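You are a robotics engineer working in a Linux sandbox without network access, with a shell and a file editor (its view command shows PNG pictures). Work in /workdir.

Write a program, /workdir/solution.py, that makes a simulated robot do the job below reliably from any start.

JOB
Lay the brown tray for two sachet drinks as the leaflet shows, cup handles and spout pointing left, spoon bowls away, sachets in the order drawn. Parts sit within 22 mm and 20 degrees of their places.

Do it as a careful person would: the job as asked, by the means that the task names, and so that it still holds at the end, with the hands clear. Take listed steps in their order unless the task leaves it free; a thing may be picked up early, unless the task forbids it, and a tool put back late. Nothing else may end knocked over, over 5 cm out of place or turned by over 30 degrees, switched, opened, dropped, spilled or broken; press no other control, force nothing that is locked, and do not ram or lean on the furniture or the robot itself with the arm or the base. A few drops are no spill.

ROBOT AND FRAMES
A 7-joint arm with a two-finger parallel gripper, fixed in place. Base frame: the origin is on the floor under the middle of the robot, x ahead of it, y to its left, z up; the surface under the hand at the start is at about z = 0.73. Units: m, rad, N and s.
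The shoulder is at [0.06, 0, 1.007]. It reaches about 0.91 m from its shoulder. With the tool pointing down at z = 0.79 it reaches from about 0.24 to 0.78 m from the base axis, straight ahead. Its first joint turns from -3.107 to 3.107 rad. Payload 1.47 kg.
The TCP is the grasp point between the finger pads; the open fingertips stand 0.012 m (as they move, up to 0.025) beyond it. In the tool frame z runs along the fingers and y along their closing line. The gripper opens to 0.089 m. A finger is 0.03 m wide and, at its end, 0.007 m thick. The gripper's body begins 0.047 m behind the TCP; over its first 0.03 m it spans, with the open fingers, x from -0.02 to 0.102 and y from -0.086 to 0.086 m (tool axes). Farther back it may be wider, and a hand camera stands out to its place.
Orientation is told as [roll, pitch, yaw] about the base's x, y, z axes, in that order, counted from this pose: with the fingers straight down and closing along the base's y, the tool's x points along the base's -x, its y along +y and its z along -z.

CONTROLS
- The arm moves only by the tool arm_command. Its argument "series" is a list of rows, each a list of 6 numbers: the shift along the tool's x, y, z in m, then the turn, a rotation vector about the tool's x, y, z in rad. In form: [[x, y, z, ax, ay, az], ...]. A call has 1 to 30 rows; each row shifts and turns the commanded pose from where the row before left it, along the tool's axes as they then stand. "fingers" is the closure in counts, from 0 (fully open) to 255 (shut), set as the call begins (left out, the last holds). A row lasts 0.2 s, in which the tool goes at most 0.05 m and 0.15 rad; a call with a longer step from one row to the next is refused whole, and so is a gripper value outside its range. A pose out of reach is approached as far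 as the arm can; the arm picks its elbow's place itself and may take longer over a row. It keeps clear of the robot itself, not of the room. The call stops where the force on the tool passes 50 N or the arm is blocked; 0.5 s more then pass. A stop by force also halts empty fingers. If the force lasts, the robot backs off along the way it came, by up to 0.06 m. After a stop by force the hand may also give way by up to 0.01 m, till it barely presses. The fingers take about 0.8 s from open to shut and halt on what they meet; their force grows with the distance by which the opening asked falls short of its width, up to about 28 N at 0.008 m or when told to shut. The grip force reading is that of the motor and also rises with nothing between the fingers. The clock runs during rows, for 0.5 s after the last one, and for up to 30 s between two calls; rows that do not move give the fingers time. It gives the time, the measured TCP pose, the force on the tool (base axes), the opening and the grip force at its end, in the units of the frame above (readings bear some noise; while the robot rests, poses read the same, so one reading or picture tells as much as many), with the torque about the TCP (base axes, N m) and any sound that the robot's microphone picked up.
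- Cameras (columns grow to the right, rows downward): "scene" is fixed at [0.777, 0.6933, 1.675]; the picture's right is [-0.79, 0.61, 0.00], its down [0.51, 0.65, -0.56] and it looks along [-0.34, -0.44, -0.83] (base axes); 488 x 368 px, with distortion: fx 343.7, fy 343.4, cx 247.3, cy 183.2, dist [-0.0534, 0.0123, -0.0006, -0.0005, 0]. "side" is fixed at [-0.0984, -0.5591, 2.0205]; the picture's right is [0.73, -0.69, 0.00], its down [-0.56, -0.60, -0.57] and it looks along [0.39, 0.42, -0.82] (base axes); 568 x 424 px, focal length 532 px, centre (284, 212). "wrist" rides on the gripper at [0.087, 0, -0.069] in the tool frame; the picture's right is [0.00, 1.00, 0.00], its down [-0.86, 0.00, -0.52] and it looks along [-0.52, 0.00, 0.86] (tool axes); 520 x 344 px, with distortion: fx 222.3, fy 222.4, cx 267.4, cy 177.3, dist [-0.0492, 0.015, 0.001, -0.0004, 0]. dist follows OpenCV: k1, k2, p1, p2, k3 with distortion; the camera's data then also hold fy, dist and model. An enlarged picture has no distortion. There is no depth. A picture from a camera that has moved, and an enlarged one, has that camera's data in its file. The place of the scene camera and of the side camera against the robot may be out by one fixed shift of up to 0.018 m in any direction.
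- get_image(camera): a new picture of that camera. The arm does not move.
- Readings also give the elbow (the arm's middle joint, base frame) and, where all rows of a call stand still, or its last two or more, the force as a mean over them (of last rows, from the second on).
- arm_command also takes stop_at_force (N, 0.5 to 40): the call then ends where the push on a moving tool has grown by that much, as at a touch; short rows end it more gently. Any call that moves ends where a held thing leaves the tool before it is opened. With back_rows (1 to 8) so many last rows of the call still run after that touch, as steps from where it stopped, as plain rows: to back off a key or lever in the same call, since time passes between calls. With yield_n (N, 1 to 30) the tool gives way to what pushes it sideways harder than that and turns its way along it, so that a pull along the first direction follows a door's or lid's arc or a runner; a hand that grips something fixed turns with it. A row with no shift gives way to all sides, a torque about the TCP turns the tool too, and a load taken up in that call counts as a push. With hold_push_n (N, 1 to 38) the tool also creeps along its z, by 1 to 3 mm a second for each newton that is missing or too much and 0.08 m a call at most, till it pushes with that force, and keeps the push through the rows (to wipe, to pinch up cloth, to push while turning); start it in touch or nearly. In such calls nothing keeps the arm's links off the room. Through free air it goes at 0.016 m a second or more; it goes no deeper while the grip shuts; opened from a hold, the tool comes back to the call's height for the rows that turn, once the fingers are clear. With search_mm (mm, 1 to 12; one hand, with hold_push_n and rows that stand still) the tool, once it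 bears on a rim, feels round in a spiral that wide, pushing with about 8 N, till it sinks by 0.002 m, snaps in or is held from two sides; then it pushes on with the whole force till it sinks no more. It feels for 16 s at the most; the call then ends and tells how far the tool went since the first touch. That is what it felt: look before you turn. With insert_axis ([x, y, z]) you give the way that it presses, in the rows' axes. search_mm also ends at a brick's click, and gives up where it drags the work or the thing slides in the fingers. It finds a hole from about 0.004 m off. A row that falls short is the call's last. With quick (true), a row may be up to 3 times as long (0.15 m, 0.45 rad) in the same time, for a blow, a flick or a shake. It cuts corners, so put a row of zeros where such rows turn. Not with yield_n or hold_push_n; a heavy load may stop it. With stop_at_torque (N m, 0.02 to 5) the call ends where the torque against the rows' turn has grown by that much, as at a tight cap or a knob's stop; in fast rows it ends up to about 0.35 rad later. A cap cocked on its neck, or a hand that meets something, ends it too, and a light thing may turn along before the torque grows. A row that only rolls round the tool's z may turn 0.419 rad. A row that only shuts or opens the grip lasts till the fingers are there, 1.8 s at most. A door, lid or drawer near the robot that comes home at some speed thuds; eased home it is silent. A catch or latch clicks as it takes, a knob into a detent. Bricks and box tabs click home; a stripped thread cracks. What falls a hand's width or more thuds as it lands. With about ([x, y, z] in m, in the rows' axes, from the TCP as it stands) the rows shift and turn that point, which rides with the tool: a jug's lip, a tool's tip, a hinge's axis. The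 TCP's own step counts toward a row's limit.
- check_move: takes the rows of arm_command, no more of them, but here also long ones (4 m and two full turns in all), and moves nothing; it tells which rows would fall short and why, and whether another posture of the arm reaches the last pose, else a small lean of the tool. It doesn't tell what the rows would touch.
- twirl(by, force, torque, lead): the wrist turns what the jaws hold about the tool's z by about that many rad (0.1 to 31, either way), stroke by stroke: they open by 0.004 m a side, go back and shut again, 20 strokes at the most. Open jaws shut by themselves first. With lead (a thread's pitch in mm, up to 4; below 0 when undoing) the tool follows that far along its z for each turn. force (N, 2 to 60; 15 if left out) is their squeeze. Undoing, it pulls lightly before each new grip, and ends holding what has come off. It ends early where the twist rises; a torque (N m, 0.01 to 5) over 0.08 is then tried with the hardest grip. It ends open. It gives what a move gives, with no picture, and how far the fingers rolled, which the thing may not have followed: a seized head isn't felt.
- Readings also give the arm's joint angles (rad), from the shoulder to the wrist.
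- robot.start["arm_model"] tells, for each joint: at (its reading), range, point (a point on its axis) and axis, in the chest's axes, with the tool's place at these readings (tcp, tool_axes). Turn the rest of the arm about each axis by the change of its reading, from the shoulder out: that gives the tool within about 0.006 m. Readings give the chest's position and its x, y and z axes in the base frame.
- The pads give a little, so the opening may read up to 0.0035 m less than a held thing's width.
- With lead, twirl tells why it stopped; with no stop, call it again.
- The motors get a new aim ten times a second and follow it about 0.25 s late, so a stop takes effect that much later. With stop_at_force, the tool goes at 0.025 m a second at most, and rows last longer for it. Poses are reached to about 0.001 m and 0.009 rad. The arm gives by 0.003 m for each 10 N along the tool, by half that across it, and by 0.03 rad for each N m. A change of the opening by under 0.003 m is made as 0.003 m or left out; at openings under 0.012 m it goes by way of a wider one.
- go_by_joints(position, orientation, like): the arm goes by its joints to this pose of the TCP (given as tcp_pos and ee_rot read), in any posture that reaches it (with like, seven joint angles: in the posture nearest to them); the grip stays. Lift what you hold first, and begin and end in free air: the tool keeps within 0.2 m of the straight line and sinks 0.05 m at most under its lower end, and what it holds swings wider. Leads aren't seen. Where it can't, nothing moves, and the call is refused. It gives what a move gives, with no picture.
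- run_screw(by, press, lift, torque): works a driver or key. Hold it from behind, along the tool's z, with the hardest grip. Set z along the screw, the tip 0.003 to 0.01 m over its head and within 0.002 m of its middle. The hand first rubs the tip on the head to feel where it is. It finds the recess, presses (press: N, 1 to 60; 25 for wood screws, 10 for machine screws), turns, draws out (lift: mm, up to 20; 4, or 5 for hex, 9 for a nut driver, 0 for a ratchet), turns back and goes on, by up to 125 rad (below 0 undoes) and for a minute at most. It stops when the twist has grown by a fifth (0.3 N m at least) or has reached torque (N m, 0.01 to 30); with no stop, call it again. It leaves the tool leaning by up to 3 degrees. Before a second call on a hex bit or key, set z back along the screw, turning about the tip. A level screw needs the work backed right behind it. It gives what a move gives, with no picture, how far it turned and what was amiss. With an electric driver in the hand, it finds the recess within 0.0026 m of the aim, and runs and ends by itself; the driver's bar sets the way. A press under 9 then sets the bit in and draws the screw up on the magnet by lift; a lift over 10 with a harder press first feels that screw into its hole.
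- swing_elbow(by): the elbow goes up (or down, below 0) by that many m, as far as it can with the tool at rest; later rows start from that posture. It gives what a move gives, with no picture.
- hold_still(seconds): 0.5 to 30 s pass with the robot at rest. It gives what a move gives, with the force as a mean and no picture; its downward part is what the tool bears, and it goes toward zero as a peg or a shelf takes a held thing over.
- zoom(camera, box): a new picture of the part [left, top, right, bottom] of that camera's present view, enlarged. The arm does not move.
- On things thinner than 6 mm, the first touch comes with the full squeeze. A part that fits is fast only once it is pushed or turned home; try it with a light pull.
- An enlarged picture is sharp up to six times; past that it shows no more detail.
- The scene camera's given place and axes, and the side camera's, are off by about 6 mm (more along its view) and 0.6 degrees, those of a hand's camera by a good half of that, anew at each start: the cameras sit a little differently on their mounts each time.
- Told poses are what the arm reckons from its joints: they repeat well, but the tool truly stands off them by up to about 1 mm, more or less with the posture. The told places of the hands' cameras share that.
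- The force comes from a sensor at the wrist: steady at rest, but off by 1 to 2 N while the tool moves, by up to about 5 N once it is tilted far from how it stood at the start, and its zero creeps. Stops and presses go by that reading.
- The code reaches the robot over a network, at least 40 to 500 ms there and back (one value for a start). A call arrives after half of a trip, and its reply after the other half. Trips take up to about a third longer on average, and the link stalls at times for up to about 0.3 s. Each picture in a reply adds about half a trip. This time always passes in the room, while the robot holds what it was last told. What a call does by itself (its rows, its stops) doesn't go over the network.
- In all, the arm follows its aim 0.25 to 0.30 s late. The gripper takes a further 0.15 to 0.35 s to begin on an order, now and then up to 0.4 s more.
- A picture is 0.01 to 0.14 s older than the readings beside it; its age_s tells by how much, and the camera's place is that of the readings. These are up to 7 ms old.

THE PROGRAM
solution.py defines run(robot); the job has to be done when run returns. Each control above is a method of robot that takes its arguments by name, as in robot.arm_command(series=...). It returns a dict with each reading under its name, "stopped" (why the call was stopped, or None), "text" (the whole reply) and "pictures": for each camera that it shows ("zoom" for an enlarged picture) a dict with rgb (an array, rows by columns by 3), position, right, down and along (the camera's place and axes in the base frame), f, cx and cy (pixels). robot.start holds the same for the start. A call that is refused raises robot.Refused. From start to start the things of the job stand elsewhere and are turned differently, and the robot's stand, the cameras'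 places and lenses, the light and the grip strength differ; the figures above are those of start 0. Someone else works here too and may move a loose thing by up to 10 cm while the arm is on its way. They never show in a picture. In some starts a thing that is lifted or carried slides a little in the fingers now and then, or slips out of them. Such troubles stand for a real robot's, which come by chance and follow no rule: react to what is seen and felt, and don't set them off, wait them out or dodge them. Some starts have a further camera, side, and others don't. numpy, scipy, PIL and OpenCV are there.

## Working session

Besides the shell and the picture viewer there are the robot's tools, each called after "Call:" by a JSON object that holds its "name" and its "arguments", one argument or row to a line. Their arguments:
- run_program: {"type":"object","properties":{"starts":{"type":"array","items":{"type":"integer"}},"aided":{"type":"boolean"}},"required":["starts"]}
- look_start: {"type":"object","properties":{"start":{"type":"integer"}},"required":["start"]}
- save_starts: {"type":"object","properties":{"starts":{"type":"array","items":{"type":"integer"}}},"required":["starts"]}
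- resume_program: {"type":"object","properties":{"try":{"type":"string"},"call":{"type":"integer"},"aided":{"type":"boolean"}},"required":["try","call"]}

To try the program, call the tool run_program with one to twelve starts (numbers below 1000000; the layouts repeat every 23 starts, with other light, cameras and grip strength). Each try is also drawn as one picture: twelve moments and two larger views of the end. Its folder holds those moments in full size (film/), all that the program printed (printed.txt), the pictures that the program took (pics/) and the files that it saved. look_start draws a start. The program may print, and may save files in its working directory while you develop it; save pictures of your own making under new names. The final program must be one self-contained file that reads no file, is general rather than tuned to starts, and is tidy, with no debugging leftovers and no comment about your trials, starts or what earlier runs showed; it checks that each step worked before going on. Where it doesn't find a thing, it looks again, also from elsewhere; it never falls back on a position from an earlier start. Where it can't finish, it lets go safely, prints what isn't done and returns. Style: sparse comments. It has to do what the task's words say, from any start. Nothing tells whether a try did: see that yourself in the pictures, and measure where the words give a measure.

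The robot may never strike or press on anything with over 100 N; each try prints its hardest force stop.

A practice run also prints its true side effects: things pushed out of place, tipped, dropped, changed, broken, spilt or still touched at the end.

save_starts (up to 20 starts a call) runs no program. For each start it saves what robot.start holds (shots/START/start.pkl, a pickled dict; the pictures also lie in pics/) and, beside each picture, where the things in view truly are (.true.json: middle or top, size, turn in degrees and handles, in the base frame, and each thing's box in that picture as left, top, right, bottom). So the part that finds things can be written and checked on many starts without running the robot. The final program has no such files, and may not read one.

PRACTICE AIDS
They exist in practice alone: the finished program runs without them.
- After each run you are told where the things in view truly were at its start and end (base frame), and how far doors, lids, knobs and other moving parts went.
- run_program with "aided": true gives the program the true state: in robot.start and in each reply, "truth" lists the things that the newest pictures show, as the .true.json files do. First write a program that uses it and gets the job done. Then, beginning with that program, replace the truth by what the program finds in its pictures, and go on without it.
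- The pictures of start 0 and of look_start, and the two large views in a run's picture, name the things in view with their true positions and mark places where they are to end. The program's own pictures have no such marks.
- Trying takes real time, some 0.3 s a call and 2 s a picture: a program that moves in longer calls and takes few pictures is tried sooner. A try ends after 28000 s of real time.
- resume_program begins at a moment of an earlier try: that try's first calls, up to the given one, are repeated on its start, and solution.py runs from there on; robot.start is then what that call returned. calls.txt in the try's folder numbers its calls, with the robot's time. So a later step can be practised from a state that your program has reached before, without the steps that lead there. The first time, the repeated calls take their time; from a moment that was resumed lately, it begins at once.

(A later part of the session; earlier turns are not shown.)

```bash
cd /workdir && cat src/e_eyes.py src/f_plan.py src/g_scene.py
```

```text
# Seeing

class View:
    def __init__(self, picture):
        logs = np.log(cv2.GaussianBlur(picture['rgb'].astype(np.float32), (0, 0), 0.8) + 6)
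        self.colours = logs @ np.float32([[0, 0, 1], [1, -1, -1], [0, 1, 0]])
        self.p, self.R = np.array(picture['position']), np.column_stack([picture[k] for k in ('right', 'down', 'along')])
        self.f, self.centre = picture['f'], np.array([picture['cx'], picture['cy']])


def grid(middle, reach, step):
    """Places on a level around a point."""
    x, y = np.meshgrid(*[np.arange(-r, r + step / 2, step) for r in np.broadcast_to(reach, 2)])
    return middle + np.column_stack([x.ravel(), y.ravel(), 0 * x.ravel()])


def poses(places, axes):
    """Every place with each of the axes."""
    return np.repeat(places, len(axes), axis=0), np.tile(np.float32(axes), (len(places), 1, 1))


class Eyes:
    """Fits the looks of things to pictures."""

    def __init__(self):
        self.mount = np.zeros(6)
        self.table = np.zeros(3, np.float32)
        self.dice = np.random.default_rng(0)

    def project(self, view, points):
        p, R = view.p + view.R @ self.mount[:3], view.R @ turn(self.mount[3:])
        v = (points - p.astype(points.dtype)) @ R.astype(points.dtype)
        return v[..., :2] * (view.f / np.maximum(v[..., 2:], 0.01)) + view.centre.astype(points.dtype)

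    def sample(self, view, points):
        """The colours at rows of points; not a number outside the picture."""
        pixels = self.project(view, np.float32(points))
        return cv2.remap(view.colours, np.float32(pixels), None, cv2.INTER_LINEAR, borderValue=(np.nan,) * 3) - self.table

    def score(self, views, kind, p, R, gap, every=1):
        """For many poses, from 0 to 1: how well the colours, and the steps `gap` to either side of the edges, fit."""
        if len(p) > 20000:
            return np.hstack([self.score(views, kind, *part, gap, every) for part in zip(*(np.array_split(a, 2) for a in (p, R)))])
        tests, spots = kind.edges[::every], kind.patches[::every]
        p, axes = np.float32(p)[:, None], np.float32(R).transpose(0, 2, 1)
        points, normals, inner = tests[:, :3] @ axes + p, tests[:, 3:6] @ axes, spots[:, :3] @ axes + p
        fits = []
        for view in views:
            at = points
            if tests[:, 10].any():
                facing = ((np.float32(view.p) - points) * normals).sum(axis=-1) > 0
                at = points - (facing * tests[:, 10])[..., None] * axes[:, 2:]
            step = (self.sample(view, at - gap * normals) - self.sample(view, at + gap * normals)) * tests[:, 6:9]
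            step = np.where(tests[:, 9] > 0, step.sum(axis=-1), norm(step))
            off = (self.sample(view, inner) - spots[:, 3:6]) / spots[:, 6:]
            fits.append(np.hstack([step / (1 + np.abs(step)), 1 / (1 + (off ** 2).sum(axis=-1) ** 2)]))
        fit = np.nansum(fits, axis=0) / np.maximum(1, np.isfinite(fits).sum(axis=0))
        return fit[:, :len(tests)].mean(axis=1) * (0.2 + 0.8 * fit[:, len(tests):].mean(axis=1))

    def refine(self, views, thing, loose=False):
        """Climbs to the best fit nearby; the thing slides on its level unless it is `loose`."""
        kind, p, R = thing.kind, thing.p, thing.R
        free = [1, 1, loose, loose, loose, kind.turns != ROUND or loose and R[2, 2] < 0.9]
        moves = np.array(list(itertools.product(*[(0, -1, 1) if f else (0,) for f in free])), float)
        gaps = np.array(kind.gaps)
        for gap, step in [*zip(gaps, gaps / 2), (gaps[-1], gaps[-1] / 5)]:
            spins = turn(moves[:, 3:] * step / kind.radius)
            for _ in range(12):
                places = p + R @ kind.middle + step * moves[:, :3] - spins @ R @ kind.middle
                scores = self.score(views, kind, places, spins @ R, float(gap))
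                best = scores.argmax()
                p, R = places[best], spins[best] @ R
                if best == 0:
                    break
        return Thing(kind, p, Rotation.from_matrix(R).as_matrix(), scores[best])

    def search(self, views, kind, p, R, count=3, **options):
        """The best fits that grow from a great many poses, the best first."""
        if len(p) > 600:
            keep = np.argsort(-self.score(views, kind, p, R, kind.gaps[0], every=3))[:np.clip(len(p) // 25, 600, 6000)]
            p, R = p[keep], R[keep]
        scores, found = self.score(views, kind, p, R, kind.gaps[0]), []
        while len(found) < count and np.isfinite(scores.max()):
            best = scores.argmax()
            axes = rz(around(48 if kind in (CUP, POT) else 1)) @ R[best]
            spun = self.score(views, kind, *poses(p[[best]], axes), 0.002)
            found.append(self.refine(views, Thing(kind, p[best], axes[spun.argmax()]), **options))
            scores[(norm(p - p[best]) < 0.012) & (R[:, :, 2] @ R[best, :, 2] > 0.9)] = -np.inf
        return sorted(found, key=lambda thing: -thing.score)

    def roam(self, views, kind, point, reach, twins, n=100000):
        """The best fit in any attitude near a point: of random poses, the better ones are scattered ever more finely."""
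        dice, rests = self.dice, turn(np.array(kind.rests, float))
        R = rz(dice.uniform(0, 2 * PI, n)) @ turn(dice.normal(0, 0.15, (n, 3))) @ dice.choice(rests, n)
        middles = np.r_[point[:2], TABLE + 0.06] + dice.uniform(-1, 1, (n, 3)) * [*np.broadcast_to(reach, 2), 0.06]
        for gap in np.geomspace(0.008, 0.002, 12):
            p = middles - R @ kind.middle
            scores = self.score(views, kind, p, R, float(gap), every=3 if gap > 0.005 else 1)
            scores -= sum(twin.covers(p) for twin in twins) + (p[:, 2] < TABLE - 0.01)
            best = np.repeat(np.argsort(-scores)[:1000], 12)
            middles = middles[best] + dice.normal(0, 0.5 * gap, (len(best), 3))
            R = turn(dice.normal(0, 0.5 * gap / kind.radius, (len(best), 3))) @ R[best]
        return self.refine(views, Thing(kind, middles[0] - R[0] @ kind.middle, R[0]), loose=True)

    def calibrate(self, views, lid):
        """Finds how the camera truly sits on the hand: so that all views agree on where a lid is."""
        middle = lid.kind.middle
        for _ in range(2):
            fits = [self.search([v], lid.kind, *poses(grid(lid.p, 0.02, 0.002), [lid.R]), count=1)[0] for v in views]
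            seen = [(v, self.project(v, fit.world(middle))) for v, fit in zip(views, fits) if fit.score > 0.35]

            def misses(x):
                self.mount, lid.p[:2] = x[:6], x[6:]
                errors = [(self.project(v, lid.world(middle)) - pixel) / v.f / 0.001 for v, pixel in seen]
                return np.r_[np.ravel(errors), x[:3] / 0.006, x[3:6] / 0.008]

            misses(least_squares(misses, np.r_[self.mount, lid.p[:2]], loss='soft_l1', x_scale=0.001).x)
        return len(seen) >= 5


# Choosing how to take a part and how to set it down

@dataclass
class Plan:
    grip: Grip
    posture: np.ndarray
    R: np.ndarray
    approach: np.ndarray
    pull: np.ndarray
    carry: tuple
    lower: tuple
    leave: np.ndarray


def ways_down(kind, grip, goal):
    """Ways to set a part down: the TCP's points and axes, the way out of the open fingers, and a cost."""
    if kind is SPOON and not goal.fallen:
        return spoon_ways_down(grip, goal)
    shifts, tilts = np.zeros((1, 3)), np.eye(3)[None]
    if kind in SACHETS.values() and not goal.fallen:
        # One corner dips into the slot, finds its end, and the sachet then straightens up against it.
        tilts = turn(np.outer([0.28, 0.28, 0.28, 0, 0], Y))
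        shifts = np.array([[26, 0, 34], [26, 0, 22], [32.5, 0, 22], [35.5, 0, 21], [34.3, 0, 0]]) / 1000 - tilts @ (0.0325 * X)
    return [(goal.p + (shifts + tilts @ grip.p) @ F.T, F @ tilts @ grip.R, F @ grip.back, 0.0)
            for F in goal.R @ rz(around(kind.turns))]


def spoon_ways_down(grip, goal):
    """The handle's end meets the tray first; the bowl then comes down on an arc, pivoting between the pads."""
    R = grip.R @ turn(-grip.skew * X)
    p, slope, ways = R @ (grip.p @ grip.R), np.arccos(-R[2, 2]), []
    end = goal.world([-SPOON_HANDLE, 0, 0]) * [1, 1, 0] + (TRAY_FLOOR + 0.005) * UP
    for tilt in np.radians([48, 40, 32, 24, 16]):
        if 0 <= slope - tilt < 1.12:
            F = goal.R @ turn((tilt - slope) * Y)
            rises = np.linspace(max(slope - tilt, 0.06), 0.06, 8)
            arc = end + SPOON_HANDLE * np.column_stack([np.cos(rises), 0 * rises, np.sin(rises)]) @ goal.R.T
            ways.append((arc + F @ p, np.tile(F @ R, (8, 1, 1)), np.zeros(3), slope - tilt))
    return ways


def ways_up(part, p, R):
    """Poses over which the carrying can begin; the part may lean toward the robot as it rises, to stay in reach."""
    pivot = p - 0.09 * part.R[:, 0] if part.kind is SPOON else part.p
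    return [(pivot + F @ (p - pivot), F @ R) for F in tip([0, 0.15, 0.3], azimuth(p))]


def make_plan(arm, part, goal, things, failed):
    """The cheapest way to take the part to its goal, if any; grips like those that have `failed` cost more."""
    kind, grips = part.kind, part.kind.grips
    if kind is SPOON or kind in FALLEN:
        grips = [grip.above(ground(part.p, things), part) for grip in grips]
    others = [t for t in things if t is not part]
    R = part.R @ np.array([g.R for g in grips])
    spots, backs = part.world([g.p for g in grips]), np.array([g.back for g in grips]) @ part.R.T
    hands = np.array([hand(g.opening) for g in grips])
    outside = spots + backs
    hover = outside + np.maximum(0.03, HOVER - outside[:, 2:]) * UP
    approaches = np.stack([hover, (hover + outside) / 2, outside + 0.015 * UP, outside, spots], axis=1)
    costs, postures = arm.rate(approaches, R, hands, things, part)
    costs += [g.cost for g in grips] + 0.1 * np.abs(postures - arm.q).max(axis=1)
    for grip in failed:
        costs += [2 / (1 + 3 * np.linalg.norm(g.R - grip.R)) for g in grips]

    usable = [i for i in np.argsort(costs) if np.isfinite(costs[i])]
    for first in range(0, len(usable), 10):
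        options = [(i, *way) for i in usable[first:first + 10] for way in ways_down(kind, grips[i], goal)]
        if not options:
            continue
        index, lowers, axes, outs, extra = map(np.array, zip(*options))
        leaves = (lowers[:, -1] + outs)[:, None] + np.outer([0.002, 0.03, 0.07], UP)
        paths = np.concatenate([leaves[:, ::-1], lowers[:, :1], lowers[:, -1:]], axis=1)
        total, down = arm.rate(paths, axes[:, -1], np.array([hand(grips[i].release) for i in index]), others)
        total += costs[index] + extra + 0.1 * np.abs(down - postures[index]).max(axis=1)
        for j in [j for j in np.argsort(total) if np.isfinite(total[j])][:6]:
            i = index[j]
            if clearance(posed(hand(grips[i].width), lowers[j], axes[j]), others).min() < 0:
                continue
            load = np.vstack([s.balls() for s in kind.solids])
            load = np.vstack([load, load - [0, 0, kind.sag, 0]])
            load[:, :3] = (load[:, :3] - grips[i].p) @ grips[i].R
            load = np.vstack([hand(grips[i].width), load])
            out = part.R @ grips[i].pull
            pull = spots[i] + (out if unit(out + 1e-9)[2] > 0.7 else norm(out) * UP)
            for start in ways_up(part, pull, R[i]):
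                carry = arm.carry_way(*start, lowers[j, 0], axes[j, 0], load, others)
                if carry:
                    return Plan(grips[i], postures[i], R[i], approaches[i], pull, carry, (lowers[j], axes[j]), leaves[j, 0])
    return None


# Keeping track of the things

GLIMPSED, FOUND, SURE = 0.18, 0.28, 0.45
# The three sachets in the leaflet's picture of the finished tray, from the left, and the colours printed for the flavours
DRAWN_AT = np.array([[0, 144, 114.5], [0, 133.5, 111.5], [0, 123, 109]]) / 1000 @ turn(-LEAFLET_LEAN * Y)
PRINTED = {'orange': (-0.53, -0.13, 0.29), 'lemon': (-0.25, -0.4, 0.03), 'berry': (-0.84, 0.61, 0.21)}


class Scene:
    def __init__(self, robot, arm):
        self.robot, self.arm, self.eyes = robot, arm, Eyes()
        self.lens = View(robot.start['pictures']['wrist'])
        self.eye, self.eye_axes = (self.lens.p - arm.p) @ arm.R, arm.R.T @ self.lens.R
        self.things = []

    def all(self, kind):
        return sorted((t for t in self.things if t.kind is kind), key=lambda t: -t.p[1])

    def riders(self, base):
        return [t for t in self.things if base.kind in t.kind.seats and base.covers(t.p) and t.p[2] > base.p[2] + 0.002]

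    def snap(self, point, radius):
        """An enlarged picture around a point, from where the hand is."""
        v = ((point - self.arm.p) @ self.arm.R - self.eye) @ self.eye_axes
        scale, size = self.lens.f / max(v[2], 0.05), np.array(self.lens.colours.shape[1::-1])
        half = np.clip(1.1 * radius * scale / size[1], 0.085, 0.3) * size
        middle = np.clip(scale * v[:2] + self.lens.centre, half, size - half)
        reply = self.robot.zoom(camera='wrist', box=np.r_[middle - half, middle + half].astype(int).tolist())
        return View(reply['pictures']['zoom'])

    def aim(self, point, distance=0.3, slant=0.0, towards=(0.0,), sides=around(12)):
        """Brings the camera over a point, looking down or with a slant to one of some headings, as near as it can."""
        ray = self.eye_axes @ unit(np.array([0, -0.35, 1]))
        leans = np.array([0, 0.15, 0.3, 0.45, 0.6, 0.75, -0.15, -0.3])
        wanted = np.array([tip(slant, way) @ tool(side, np.arccos(ray[2]), side) for way in towards for side in sides])
        R = (tip(leans, azimuth(point - self.arm.model.shoulder))[:, None] @ wanted).reshape(-1, 3, 3)
        for stretch in (1, 1.3, 0.8, 1.6):
            p = point - R @ (self.eye + stretch * distance * ray)
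            cost, q = self.arm.rate(p[:, None], R, hand(self.arm.width) + [0, 0, 0, 0.02], self.things)
            cost += 6 * np.repeat(np.abs(leans), len(wanted)) + 0.2 * np.abs(q - self.arm.q).max(axis=1)
            if np.isfinite(cost.min()):
                return self.arm.travel(q[cost.argmin()], self.things)
        raise Trouble('no place to look from')

    def look(self, point, radius, *aiming, **options):
        self.aim(point, *aiming, **options)
        return self.snap(point, radius)

    def sweep(self, shift=0.0):
        """Views of the whole table, each with the point in its middle."""
        points = [np.array([0.54 + shift / 3, y + shift, TABLE]) for y in (0.56, 0.28, 0, -0.28, -0.56)]
        return [(self.look(point, 0.3, 0.58, sides=(PI / 2, -PI / 2)), point) for point in points]

    def resting(self, thing, middle, reach):
        """The poses near a point in which a thing may rest: on the table, or on or in another thing."""
        kind, places = thing.kind, grid(np.r_[middle[:2], TABLE], reach, 1.15 * thing.kind.gaps[0])
        free = np.ones(len(places), bool)
        for other in sorted(self.things, key=lambda t: t.p[2]):
            if other.kind in kind.seats:
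                places[other.covers(places), 2] = other.p[2] + kind.seats[other.kind]
            elif other is not thing and kind not in other.kind.seats:
                free &= ~other.covers(places)
        for tray in self.all(TRAY):
            free &= np.abs(places[:, 1] - tray.p[1]) < 0.7
        if kind is not SPOON:
            return poses(places[free], rz(np.array(kind.yaws)))
        lying = poses(places[free] + 0.01 * UP, rz(kind.yaws) @ turn(-0.055 * Y))
        yaws = np.tile(around(90), 3)
        bowls = self.all(BEAKER)[0].p + np.repeat([0.047, 0.052, 0.057], 90)[:, None] * heading(yaws) + 0.125 * UP
        return np.vstack([lying[0], bowls]), np.vstack([lying[1], np.float32(rz(yaws) @ turn(-0.96 * Y))])

    def search(self, views, thing, middle, reach):
        """Fits for a thing near a point, save those that are its twin."""
        p, R = self.resting(thing, middle, reach)
        fits = self.eyes.search(views, thing.kind, p, R, loose=thing.kind is SPOON) if len(p) else []
        if thing.fallen:
            fits.append(self.eyes.roam(views, FALLEN.get(thing.kind, thing.kind), middle, reach, self.twins(thing)))
            fits[-1].score -= 0.08 * (thing.kind not in FALLEN)
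        return [fit for fit in fits if self.apart(fit, thing)]

    def twins(self, thing):
        return [twin for twin in self.all(thing.kind) if twin is not thing]

    def apart(self, fit, thing):
        return not any(twin.covers(fit.p) for twin in self.twins(thing))

    def candidates(self, sweep, thing):
        fits = [fit for view, point in sweep for fit in self.search([view], thing, point, (0.38, 0.2))]
        if thing.kind in (TRAY, LEAFLET):
            fits = [self.eyes.refine([view for view, _ in sweep], fit) for fit in fits]
        fits.sort(key=lambda fit: -fit.score)
        return [fit for i, fit in enumerate(fits) if all(norm(fit.p - better.p) > 0.05 for better in fits[:i])]

    def fit(self, views, thing, guess):
        """The pose that the views bear out best. A thing is taken to have stayed, and to stand level, unless they object."""
        fits = [self.eyes.refine(views, guess, loose=thing.kind is SPOON)]
        fits[0].score *= self.apart(fits[0], thing)
        if thing.kind is not SPOON or fits[0].score < SURE:
            fits += self.search(views, thing, guess.p, 0.12)
        for fit in fits:
            fit.score += 0.05 * fit.near(guess, 0.012, 0.3)
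        best = max(fits, key=lambda fit: fit.score)
        if thing.kind is SPOON:
            return self.face(views, best)
        if thing.kind.grips:
            tilted = self.eyes.refine(views, best, loose=True)
            tilted.score -= 0.05 if thing.kind in LIDS else 0.15
            if tilted.score > best.score and (tilted.R[2, 2] < np.cos(0.06) or tilted.p[2] > best.p[2] + 0.002):
                return tilted
        return best

    def face(self, views, spoon):
        """Turns a spoon's fit over if need be.

        Hollow side up, a leaning spoon's tip is darker than its neck, and a lying spoon's rim is well off the ground.
        """
        ends = spoon.world([[(x, y, 0) for y in (-0.003, 0, 0.003)] for x in (0.021, -0.021)])
        at_tip, at_neck = self.eyes.sample(views[0], ends)[..., 0].mean(axis=1)
        hollow_up = at_tip < at_neck if spoon.R[2, 0] > 0.5 else spoon.p[2] > ground(spoon.p, self.things) + 0.0055
        if hollow_up == (spoon.R[2, 2] > 0):
            return spoon
        return self.eyes.refine(views, Thing(SPOON, spoon.p, spoon.R @ turn(PI * X)), loose=True)

    def settle(self, thing, fit):
        """Takes on a new pose; what stands on the thing or in it goes along."""
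        change = rz(thing.offset(fit)[1])
        for rider in self.riders(thing):
            rider.p, rider.R = fit.p + change @ (rider.p - thing.p), change @ rider.R
        thing.p, thing.R, thing.score = fit.p, fit.R, fit.score

    def examine(self, thing, guess):
        """The best fit from two sides, near where a thing may be."""
        kind = thing.kind
        radius, distance = (0.26, 0.55) if kind is TRAY else (0.11, 0.3)
        slants = (0.35, 0.7) if kind in SACHETS.values() else (0, 0.3 if kind is TRAY else 0.55)
        for _ in range(3):
            point = guess.world(kind.middle)
            facing = azimuth(point) if len(kind.yaws) == 1 else guess.yaw + PI / 2 * (kind in (RACK, HOLDER))
            views = [self.look(point, radius, distance, slant, facing + np.array([PI, -PI]) / 2) for slant in slants]
            fit = self.fit(views, thing, guess)
            if fit.score < GLIMPSED or fit.near(guess, 0.05, 0.6):
                break
            guess = fit
        if self.riders(thing) and fit.near(thing, 0.012, 0.3):
            fit.score += FOUND - GLIMPSED
        return fit

    def inspect(self, thing):
        """Brings a thing's pose up to date. Where it is gone it may have fallen, and the whole table is searched for it."""
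        best, least = self.examine(thing, thing), SURE if thing.kind in LIDS else FOUND
        if best.score < (SURE if thing.fallen else least):
            thing.score, thing.fallen = 0.0, bool(thing.kind.grips)
            afar = (guess for shift in (0.1, -0.1) for guess in self.candidates(self.sweep(shift), thing)[:3])
            for guess in itertools.chain([thing], afar):
                best = max(best, self.examine(thing, guess), key=lambda fit: fit.score)
                if best.score > SURE:
                    break
        if best.score < least:
            raise Trouble(f'the {thing.kind.name} is nowhere to be seen')
        if not (thing.kind is TRAY and best.near(thing, 0.005, 0.02)):
            self.settle(thing, best)

    def still_there(self, part):
        """A last look with the fingers round the part. Spoons and sachets show too little from there."""
        if part.kind is SPOON or part.kind in SACHETS.values():
            return True
        view = self.snap(part.world(part.kind.middle), 0.08)
        best = self.eyes.search([view], part.kind, *poses(grid(part.p, 0.036, 0.003), [part.R]))[0]
        return best.score > 0.2 and norm(best.p - part.p) < 0.005

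    def survey(self, shift):
        """Finds every thing from afar, sets the camera's place right, then looks at each thing from near by."""
        sweep = self.sweep(shift)
        self.things, self.eyes = [], Eyes()
        bare = np.vstack([grid([0.55, y, TABLE], (0.25, 0.12), 0.01) for y in (-0.38, 0.38)])
        self.eyes.table = np.nanmedian(np.hstack([self.eyes.sample(view, bare[None]) for view, _ in sweep])[0], axis=0)
        for kind in (TRAY, LEAFLET, CUP, CUP, SAUCER, SAUCER, POT_LID, BOWL_LID, POT, RACK, BEAKER, BOWL, HOLDER):
            fits = self.candidates(sweep, Thing(kind, np.zeros(3), np.eye(3)))
            if not fits or kind in (TRAY, LEAFLET) and fits[0].score < GLIMPSED:
                raise Trouble(f'the {kind.name} is nowhere to be seen')
            self.things.append(fits[0])
        (lid,), (beaker,), (holder,) = map(self.all, (BOWL_LID, BEAKER, HOLDER))
        self.calibrate(lid)
        for thing in self.things[:2]:
            self.settle(thing, self.eyes.refine([view for view, _ in sweep], thing))
        for thing in self.things[2:]:
            self.inspect(thing)
        for kind, base in [(SPOON, beaker), (SPOON, beaker), *((kind, holder) for kind in SACHETS.values())]:
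            self.things.append(Thing(kind, base.p + (0.1 if kind is SPOON else 0.004) * UP, base.R))
            self.inspect(self.things[-1])

    def calibrate(self, lid):
        for _ in range(3):
            self.inspect(lid)
            lid.p[2], lid.R = TABLE, np.eye(3)
            point, views = lid.world(lid.kind.middle), []
            outward = azimuth(point)
            for side, aside, distance, slant in ((0, 0, 0.45, 0), (0, 0, 0.28, 0.6), (0, 0, 0.28, -0.6), (0, 0.09, 0.25, 0),
                                                 (0, -0.09, 0.25, 0), (2.1, 0.09, 0.25, 0), (2.1, -0.09, 0.25, 0),
                                                 (-2.1, 0.09, 0.25, 0), (-2.1, -0.09, 0.25, 0)):
                with suppress(Trouble):
                    self.aim(point + aside * heading(outward + side + PI / 2), distance, slant, [outward + PI / 2], [outward + side])
                    views.append(self.snap(point, 0.05))
            if self.eyes.calibrate(views, lid):
                return
        raise Trouble('the camera could not be calibrated')

    def read_leaflet(self):
        """The flavours in the order drawn, from the left."""
        leaflet = self.all(LEAFLET)[0]
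        shifts = grid(np.zeros(3), 0.012, 0.001)[:, ::-1] @ turn(-LEAFLET_LEAN * Y)
        spots, orders = leaflet.world(DRAWN_AT + shifts[:, None]), list(itertools.permutations(PRINTED))
        for slant, aside in ((0.5, 0), (0.7, 0.4), (0.7, -0.4), (0.3, 0)):
            view = self.look(leaflet.world(DRAWN_AT[1]), 0.05, slant=slant, towards=[leaflet.yaw + aside])
            colours = self.eyes.sample(view, spots)
            misfits = [np.nanmin(norm((colours - [PRINTED[f] for f in order]) * [0.2, 1, 2]).sum(axis=1)) for order in orders]
            best, second = np.argsort(misfits)[:2]
            if misfits[best] < 0.75 * misfits[second]:
                return orders[best]
        raise Trouble('the leaflet could not be read')
```

```bash
cd /workdir && cat src/b_shapes.py | sed -n 60,159p; ls runs | tail -30; cat devhooks.py | head -80
```

```text
    centres, radii = balls[..., :3], balls[..., 3]
    gaps = np.minimum(0.04, centres[..., 2] - radii - TABLE + 0.006)
    for thing in things:
        near = np.nonzero(((centres - thing.p) ** 2).sum(axis=-1) < (thing.kind.extent + 0.04 + radii) ** 2)
        local = thing.local(centres[near])
        for i, solid in enumerate(thing.kind.solids):
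            gap = solid.distance(local) - radii[near]
            if thing is held and i == 0:
                gap[near[1] < TIPS] = np.inf
            gaps[near] = np.minimum(gaps[near], gap)
    return gaps.min(axis=-1)


@dataclass
class Grip:
    """A pose of the tool in a part's frame; the fingers slide in from `back` and draw the part out by `pull`.

    While the part is held well, the opening reads at most `give` less than its width.
    """
    p: np.ndarray
    R: np.ndarray
    opening: float
    width: float
    cost: float
    back: tuple = (0, 0, 0)
    pull: tuple = (0, 0, 0)
    skew: float = 0.0
    give: float = 0.007

    @property
    def release(self):
        return min(self.opening, self.width + 0.012)

    def holds(self, width):
        return width > max(EMPTY, self.width - self.give)

    def above(self, level, part):
        """The same grip, a little higher if the fingertips would dig into the ground."""
        x, y, z = part.R[2] @ self.R
        lowest = part.world(self.p)[2] + tip_reach(self.width) * z - 0.015 * abs(x) - (self.width / 2 + 0.007) * abs(y)
        return replace(self, p=self.p + np.clip(level - lowest, 0, 0.008) * part.R[2])


def pinches(closings, opening, width, low, radius=0.0, tilts=(0, 12, 22, 32, 42, 52, -15, -30), cost=0.0, pull=0.01):
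    """Grips on upright faces `radius` from the middle, closing along given headings, with the tips down to `low`."""
    grips = []
    for closing, side, tilt in itertools.product(np.radians(closings), (PI / 2, -PI / 2), np.radians(tilts)):
        R = tool(closing + side, tilt, closing + side)
        pad = radius * heading(closing) + (low + 0.015 * (abs(np.sin(tilt)) + np.cos(tilt))) * UP
        grips.append(Grip(pad - (tip_reach(width) - 0.015) * R[:, 2], R, opening, width,
                          cost + max(tilt, -2.5 * tilt), back=pull * UP, pull=pull * UP))
    return grips


def saucer_grips():
    """One finger slides in under the rim from the side, the other lies on it."""
    grips = []
    for way, side, (tilt, cost) in itertools.product(around(24), (PI / 2, -PI / 2), ((0.87, 0), (0.75, 0.6))):
        R = tool(way + side, tilt, way)
        up = np.sin(tilt) * UP + np.cos(tilt) * heading(way)
        depth = (0.013 - 0.007 * np.sin(tilt)) / np.cos(tilt)
        p = 0.0145 * UP - 0.0725 * heading(way) + (depth - tip_reach(0.016)) * R[:, 2] + 0.008 * up
        grips.append(Grip(p, R, 0.016, 0.006, cost, back=-0.025 * heading(way) + 0.001 * UP, give=0.0026))
    return grips


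def spoon_grips():
    """Across the bowl, from beyond its tip; a little askew only where the arm reaches no other way."""
    grips = []
    for slope, side, skew in itertools.product(np.radians([50, 35, 65, 80, 95, 110, 15]), (PI, 0), (0, 0.15, -0.15, 0.28, -0.28)):
        R = tool(side, slope, PI) @ turn(skew * X)
        p = 0.006 * np.array([-np.cos(slope), 0, np.sin(slope)]) - (tip_reach(0.038) - 0.009) * R[:, 2]
        grips.append(Grip(p, R, 0.05, 0.038, abs(slope - 0.87) + 0.6 * (side == 0) + 20 * abs(skew),
                          back=-0.03 * R[:, 2], pull=(0.03, 0, 0), skew=skew))
    return (grips + ground_grips(-UP, Y, 0.011, [(x, 0, -4) for x in (-80, -60, -105)], (0, 20, -20), 8)
            + ground_grips(UP, Y, 0.011, [(x, 0, 11) for x in (-65, -80)], (0, 20, -20, -35, -50), 8))


def ground_grips(down, across, width, corners, tilts, cost):
    """For a flat thing fallen on its side `down`: the fingers close `across` it, their lowest corner on the ground."""
    grips = []
    for corner, tilt, y in itertools.product(corners, np.radians(tilts), (across, -across)):
        z = turn(tilt * across) @ down
        x = np.cross(y, z)
        p = np.array(corner) / 1000 - tip_reach(width) * z - 0.015 * np.sign(round(x @ down, 3)) * x
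        grips.append(Grip(p, np.column_stack([x, y, z]), min(OPEN, width + 0.01), width, cost + abs(tilt) / 2,
                          back=-0.02 * z, pull=-0.02 * down, give=0.004 + 0.3 * width))
    return grips


def sachet_grips():
    """By its faces; by its edges only as a last resort, as when it lies flat."""
    grips = []
    for opening, cost in ((0.022, 0), (0.015, 1)):
        grips += pinches([90], opening, 0.006, 0.054, tilts=(0, 12, 22, 32, -12, -24), cost=cost, pull=0.032)
    for face in (1, -1):
        for z in (64, 48, 30, 14):
            grips += ground_grips(face * Y, face * X, 0.065, [(0, 7 * face, z)], (-65, -50, -38, -20, 0, 20, 40), 15 - z / 50)
        grips += ground_grips(face * Y, UP, 0.082, [(x, 7 * face, 41) for x in (-20, 0, 20)], (-40, -20, 0, 20, 40), 15)
    return grips
043_start702
043_start703
043_start704
043_start705
043_start706
043_start707
043_start708
043_start709
043_start710
043_start711
044_start711
045_start711
046_start711
047_start711
048_start703
049_start305
050_start712
050_start713
050_start714
050_start715
050_start716
050_start717
050_start718
050_start719
050_start720
050_start721
050_start722
050_start723
051_start718
052_start718


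import pickle, time
np.set_printoptions(precision=1, suppress=True, linewidth=170)
LOG, SHOTS, DEV = [], [], dict(t=0, truth=[], tag='', calls=0)
def log(*a): LOG.append('%4.0f #%d ' % (DEV['t'], DEV['calls']) + ' '.join(map(str, a)))
def say(*a): log(*a); _print(*a)
_print = print
def print(*a): say(*a)
class Spy:
    def __init__(s, r):
        s.r = r; s.start = dict(r.start); s.Refused = r.Refused
        if 'wrist' not in s.start.get('pictures', {}): s.start['pictures'] = r.get_image(camera='wrist')['pictures']
    def __getattr__(s, name):
        def call(**k):
            try: o = getattr(s.r, name)(**k)
            except s.Refused as e: say('   REFUSED', name, str(e)[:200]); raise
            DEV['t'] = o.get('t', DEV['t']); DEV['calls'] += 1
            if name == 'zoom':
                pic = dict(o['pictures']['zoom']); pic['jpg'] = cv2.imencode('.jpg', pic.pop('rgb')[..., ::-1], [1, 97, cv2.IMWRITE_JPEG_SAMPLING_FACTOR, cv2.IMWRITE_JPEG_SAMPLING_FACTOR_444])[1]
                DEV['truth'] = [x for x in (from_truth(t) for t in o.get('truth', []) if 'centre' in t) if x]
                a = DEV['job'].arm
                SHOTS.append(dict(tag=DEV['tag'], pic=pic, truth=o.get('truth', []), p=a.p, R=a.R, call=DEV['calls']))
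            if o.get('sound'): say('   sound', DEV['tag'], o['sound'])
            if o.get('stopped'): log('      stopped', o['stopped'][:90], 'w %.1f' % (o['width'] * 1e3))
            return o
        return call
def err(f):
    ts = [t for t in DEV['truth'] if t.kind is f.kind]
    if not ts: return 0, ''
    t = min(ts, key=lambda t: norm(t.p - f.p)); a = 0 if f.kind.turns == ROUND else np.degrees(wrap(f.yaw - t.yaw, 2 * PI / f.kind.turns))
    return max(norm(f.p - t.p) * 1e3 / (2 if f.kind is SPOON else 1), abs(a) / 2), 'err %s yaw %.0f truetilt %s' % ((f.p - t.p) * 1e3, a, t.tilt)
_fit = Scene.fit
def fit(self, views, thing, guess):
    t0 = time.process_time(); f = _fit(self, views, thing, guess); e, txt = err(f)
    SHOTS[-1]['fit'] = dict(kind=thing.kind.name, guess=(guess.p, guess.R), fit=(f.p, f.R, f.score), things=[(t.kind.name, t.p, t.R) for t in self.things], me=self.things.index(thing), mount=self.eyes.mount.copy(), table=self.eyes.table)
    (say if f.score < 0.2 or (e > 6 and len(SHOTS) > 8 and not thing.fallen) else log)('  fit[%d]' % (len(SHOTS) - 1), thing.kind.name, '%.2f' % f.score, 'at', f.p * 1e3, 'moved', (f.p - guess.p) * 1e3, 'yaw %.0f tilt %.0f' % (np.degrees(f.yaw), np.degrees(np.arccos(min(1, f.R[2, 2])))), txt, 'cpu %.1f' % (time.process_time() - t0))
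    return f
Scene.fit = fit
_cal = Eyes.calibrate
def cal(self, views, lid):
    ok = _cal(self, views, lid); log('calib', ok, len(views), self.mount * 1e3, err(lid)[1]); return ok
Eyes.calibrate = cal
_sweep = Scene.sweep
def sweep(self, shift=0.0):
    (say if shift else log)('SWEEP', shift, DEV['tag']); return _sweep(self, shift)
Scene.sweep = sweep
_lay = Job.lay
def lay(self, step):
    DEV['tag'] = step.name; log('LAY', step.name); _lay(self, step); g = self.goal(step)
    (log if self.sits(step) else say)('   stop' if step.part.fallen else '   end', step.name, (step.part.p - g.p) * 1e3, 'yaw %.0f tilt %.0f' % (np.degrees(wrap(step.part.yaw - g.yaw)), np.degrees(np.arccos(min(1, step.part.R[2, 2])))), self.sits(step))
Job.lay = lay
_plan = make_plan
def make_plan(arm, part, goal, things, failed):
    DEV.setdefault('plans', []).append(dict(q=arm.q, things=[(t.kind.name, t.p, t.R) for t in things], me=things.index(part), goal=(goal.p, goal.R), call=DEV['calls']))
    t0 = time.process_time(); p = _plan(arm, part, goal, things, failed)
    if not p: log('   no plan', goal.p * 1e3, 'cpu %.1f' % (time.process_time() - t0)); return p
    log('   plan[%d] tilt %.0f open %.0f cost %.1f skew %s h %.2f cpu %.1f' % (len(DEV['plans']) - 1, np.degrees(np.arccos(min(1, -p.R[2, 2]))), p.grip.opening * 1e3, p.grip.cost, p.grip.skew, p.carry[0][0, 2], time.process_time() - t0)); DEV['plan'] = p
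    return p
_grip = Arm.grip
def grip(self, width):
    before = self.width; w = _grip(self, width)
    if width == 0: log('   shut %.1f' % (w * 1e3))
    elif 'plan' in DEV and norm(self.p - DEV['plan'].lower[0][-1]) < 0.04: log('   set', (self.p - DEV['plan'].lower[0][-1]) * 1e3, 'w %.1f' % (before * 1e3))
    return w
Arm.grip = grip
_init = Job.__init__
def init(self, robot): _init(self, robot); DEV['job'] = self
Job.__init__ = init
_run = run
def run(robot):
    t0 = time.time()
    try: _run(Spy(robot))
    finally:
        say('t %.0f calls %d pics %d cpu %.0f real %.0f' % (DEV['t'], DEV['calls'], len(SHOTS), time.process_time(), time.time() - t0))
        open('log.txt', 'w').write('\n'.join(LOG) + '\n'); st = {k: v for k, v in robot.start.items() if k != 'pictures'}
        pickle.dump(dict(shots=SHOTS, plans=DEV.get('plans'), start=st), open('shots.pkl', 'wb'))
```

```bash
cd /workdir && grep -n -i -A14 "LAY left saucer" runs/050_start718/log.txt | head -90; ls runs/050_start718 runs/050_start718/film; ls runs/*.png 2>/dev/null | tail -3
```

```text
41: 316 #170 LAY left saucer
42- 320 #174   fit[72] tray 0.47 at [469.8 -62.2 730. ] moved [ 0.  -2.3  0. ] yaw 0 tilt 0  cpu 0.2
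43- 325 #178   fit[74] saucer 0.86 at [345.1 299.3 730. ] moved [-0.1  0.   0. ] yaw 0 tilt 0  cpu 0.1
44- 325 #178    plan[2] tilt 50 open 16 cost 0.0 skew 0.0 h 0.84 cpu 0.5
45- 341 #184    shut 7.6
46- 343 #185       stopped stopped in row 7: the held thing left the tool; the commanded pose is now the measured one w 0.0
47- 347 #187 left saucer: it slipped in the fingers
48: 347 #187 LAY left saucer
49- 351 #191   fit[77] tray 0.75 at [469.8 -60.  730. ] moved [0. 0. 0.] yaw 0 tilt 0  cpu 0.1
50- 356 #195   fit[79] saucer 0.86 at [344.1 303.5 730. ] moved [-0.3  5.2  0. ] yaw 0 tilt 0  cpu 2.6
51- 356 #195    plan[3] tilt 50 open 16 cost 0.0 skew 0.0 h 0.84 cpu 0.4
52- 376 #201 left saucer: it has been moved
53: 376 #201 LAY left saucer
54- 381 #205   fit[82] tray 0.78 at [470.5 -60.1 730. ] moved [ 0.8 -0.2  0. ] yaw 0 tilt 0  cpu 0.2
55- 386 #209   fit[84] saucer 0.83 at [392.9 262.  730. ] moved [ 48.9 -41.5   0. ] yaw 0 tilt 0  cpu 3.0
56- 394 #213   fit[86] saucer 0.74 at [392.9 262.5 730. ] moved [-0.1  0.5  0. ] yaw 0 tilt 0  cpu 3.2
57- 394 #213    plan[4] tilt 50 open 16 cost 0.0 skew 0.0 h 0.84 cpu 0.7
58- 414 #219    shut 8.3
59- 430 #226       stopped stopped in row 21: the held thing left the tool; the commanded pose is now the measured on w 0.0
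60- 432 #227    set [ 2.1 -0.   7.2] w 0.0
61- 434 #228 left saucer: it slipped in the fingers
62- 434 #228 LAY right saucer
63- 439 #232   fit[89] tray 0.44 at [ 440.5 -150.8  730. ] moved [-29.3 -90.9   0. ] yaw 14 tilt 0  cpu 0.2
64- 443 #236   fit[91] tray 0.53 at [ 440.3 -151.4  730. ] moved [-0.1 -0.6  0. ] yaw 14 tilt 0  cpu 0.2
65- 448 #240   fit[93] saucer 0.41 at [ 364.6 -475.2  730. ] moved [ 12.2 -76.1   0. ] yaw 0 tilt 0  cpu 0.1
66- 452 #244   fit[95] saucer 0.87 at [ 364.2 -474.8  730. ] moved [-0.3  0.4  0. ] yaw 0 tilt 0  cpu 0.1
67- 452 #244    plan[5] tilt 50 open 16 cost 0.0 skew 0.0 h 0.88 cpu 0.7
--
96: 629 #337 LAY left saucer
97- 634 #341   fit[121] tray 0.46 at [ 439.  -149.2  730. ] moved [-1.3  2.2  0. ] yaw 15 tilt 0  cpu 0.2
98- 640 #345   fit[123] saucer 0.77 at [385.3  98.9 741.6] moved [-27.9  21.8  11.6] yaw -147 tilt 17  cpu 3.3
99- 640 #345    plan[9] tilt 27 open 16 cost 0.6 skew 0.0 h 0.87 cpu 0.9
100- 656 #350    shut 8.9
101- 675 #358    set [ 0.7 -0.4 -0.7] w 7.6
102- 683 #364   fit[126] saucer 0.93 at [352.9 -29.  735. ] moved [2.7 4.  0. ] yaw 0 tilt 0  cpu 0.1
103- 683 #364    end left saucer [2.7 4.  0. ] yaw -14 tilt 0 True
104- 683 #364 LAY left cup
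105- 689 #368   fit[128] saucer 0.93 at [352.9 -29.3 735. ] moved [ 0.1 -0.3  0. ] yaw 0 tilt 0  cpu 0.1
106- 693 #372   fit[130] cup 0.76 at [533.3 252.6 730. ] moved [-0.6 -0.4  0. ] yaw -21 tilt 0  cpu 0.3
107- 693 #372    plan[10] tilt 0 open 32 cost 0.0 skew 0.0 h 0.86 cpu 0.2
108- 704 #377    shut 8.3
109- 718 #382    set [1.6 0.4 4.6] w 8.3
110- 726 #388   fit[133] cup 0.72 at [355.  -27.7 740. ] moved [2.1 1.6 0. ] yaw 104 tilt 0  cpu 0.4
runs/050_start718:
calls.txt
film
film.png
log.txt
pics
printed.txt
shots.pkl
solution.py

runs/050_start718/film:
00_0s.png
01_54s.png
02_92s.png
03_119s.png
04_172s.png
05_250s.png
06_361s.png
07_499s.png
08_689s.png
09_804s.png
10_944s.png
11_1077s.png
```

```bash
cd /workdir && grep -h -B4 "saucer: it slipped" runs/0{38,39,40,41,43,50}_start*/log.txt | cut -c1-170
```

```text
 356 #200   fit[79] tray 0.75 at [418.3  89.4 730. ] moved [-0.9 -0.   0. ] yaw 1 tilt 0  cpu 0.2
 362 #204   fit[81] saucer 0.82 at [ 279.5 -258.2  730. ] moved [ 0.  -0.2  0. ] yaw 0 tilt 0  cpu 0.1
 362 #204    plan[3] tilt 50 open 16 cost 0.0 skew 0.0 h 0.84 cpu 0.5
 376 #210    shut 7.7
 394 #218 right saucer: it slipped in the fingers
--
 420 #201   fit[79] tray 0.74 at [472.   90.7 730. ] moved [ 0.9 -3.5  0. ] yaw 0 tilt 0  cpu 0.1
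 426 #205   fit[81] saucer 0.78 at [ 322.1 -269.3  730. ] moved [ 0.1 -0.1  0. ] yaw 0 tilt 0  cpu 0.1
 426 #205    plan[3] tilt 50 open 16 cost 0.0 skew 0.0 h 0.84 cpu 0.5
 443 #211    shut 7.3
 449 #214 right saucer: it slipped in the fingers
--
 541 #280    plan[4] tilt 50 open 16 cost 0.0 skew 0.0 h 0.88 cpu 0.7
 557 #286    shut 6.8
 571 #291       stopped stopped in row 23: the force on the tool changed by as much as was asked; the commanded po w 3.6
 574 #293       stopped stopped in row 6: the force on the tool changed by as much as was asked; the commanded pos w 16.0
 577 #294 right saucer: it slipped in the fingers
--
 374 #196   fit[81] saucer 0.88 at [416.  252.1 730. ] moved [0.7 0.3 0. ] yaw 0 tilt 0  cpu 0.1
 374 #196    plan[3] tilt 50 open 16 cost 0.0 skew 0.0 h 0.84 cpu 0.4
 390 #202    shut 7.2
 400 #206       stopped stopped in row 16: the force on the tool changed by as much as was asked; the commanded po w 5.2
 406 #209 left saucer: it slipped in the fingers
--
 292 #176   fit[74] saucer 0.83 at [338.6 295.  730. ] moved [0.1 0.2 0. ] yaw 0 tilt 0  cpu 0.1
 292 #176    plan[2] tilt 50 open 16 cost 0.0 skew 0.0 h 0.84 cpu 0.6
 308 #182    shut 8.5
 313 #184       stopped stopped in row 15: the held thing left the tool; the commanded pose is now the measured on w 0.0
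 318 #187 left saucer: it slipped in the fingers
--
 326 #178   fit[74] saucer 0.87 at [284.6 407.8 730. ] moved [-0.1 -0.3  0. ] yaw 0 tilt 0  cpu 0.1
 326 #178    plan[2] tilt 50 open 16 cost 0.0 skew 0.0 h 0.84 cpu 0.4
 342 #184    shut 7.0
 344 #185       stopped stopped in row 7: the held thing left the tool; the commanded pose is now the measured one w 0.0
 347 #187 left saucer: it slipped in the fingers
--
 341 #176   fit[74] saucer 0.84 at [350.1 324.7 730. ] moved [0.  0.1 0. ] yaw 0 tilt 0  cpu 0.1
 341 #176    plan[2] tilt 50 open 16 cost 0.0 skew 0.0 h 0.84 cpu 0.5
 358 #182    shut 6.7
 368 #186       stopped stopped in row 15: the force on the tool changed by as much as was asked; the commanded po w 5.2
 374 #189 left saucer: it slipped in the fingers
--
 325 #178   fit[74] saucer 0.86 at [345.1 299.3 730. ] moved [-0.1  0.   0. ] yaw 0 tilt 0  cpu 0.1
 325 #178    plan[2] tilt 50 open 16 cost 0.0 skew 0.0 h 0.84 cpu 0.5
 341 #184    shut 7.6
 343 #185       stopped stopped in row 7: the held thing left the tool; the commanded pose is now the measured one w 0.0
 347 #187 left saucer: it slipped in the fingers
--
 394 #213    plan[4] tilt 50 open 16 cost 0.0 skew 0.0 h 0.84 cpu 0.7
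 414 #219    shut 8.3
 430 #226       stopped stopped in row 21: the held thing left the tool; the commanded pose is now the measured on w 0.0
 432 #227    set [ 2.1 -0.   7.2] w 0.0
 434 #228 left saucer: it slipped in the fingers
```

```bash
cd /workdir && sed -n 215,232p runs/050_start718/calls.txt | cut -c1-260; cat runs/050_start718/printed.txt | tail -40 | cut -c1-200
```

```text
215 402.2 s go_by_joints
216 406.6 s arm_command
217 411.6 s arm_command
218 411.9 s zoom
219 413.7 s arm_command
220 415.9 s arm_command
221 417.7 s arm_command
222 419.6 s arm_command
223 421.4 s arm_command
224 423.2 s arm_command
225 424.7 s arm_command
226 430.2 s arm_command
227 431.8 s arm_command
228 434.0 s arm_command
229 436.5 s go_by_joints
230 436.7 s zoom
231 438.6 s go_by_joints
232 438.9 s zoom
left saucer: it slipped in the fingers
left saucer: it has been moved
left saucer: it slipped in the fingers
The tray is laid.
t 1077 calls 591 pics 203 cpu 87 real 628
```

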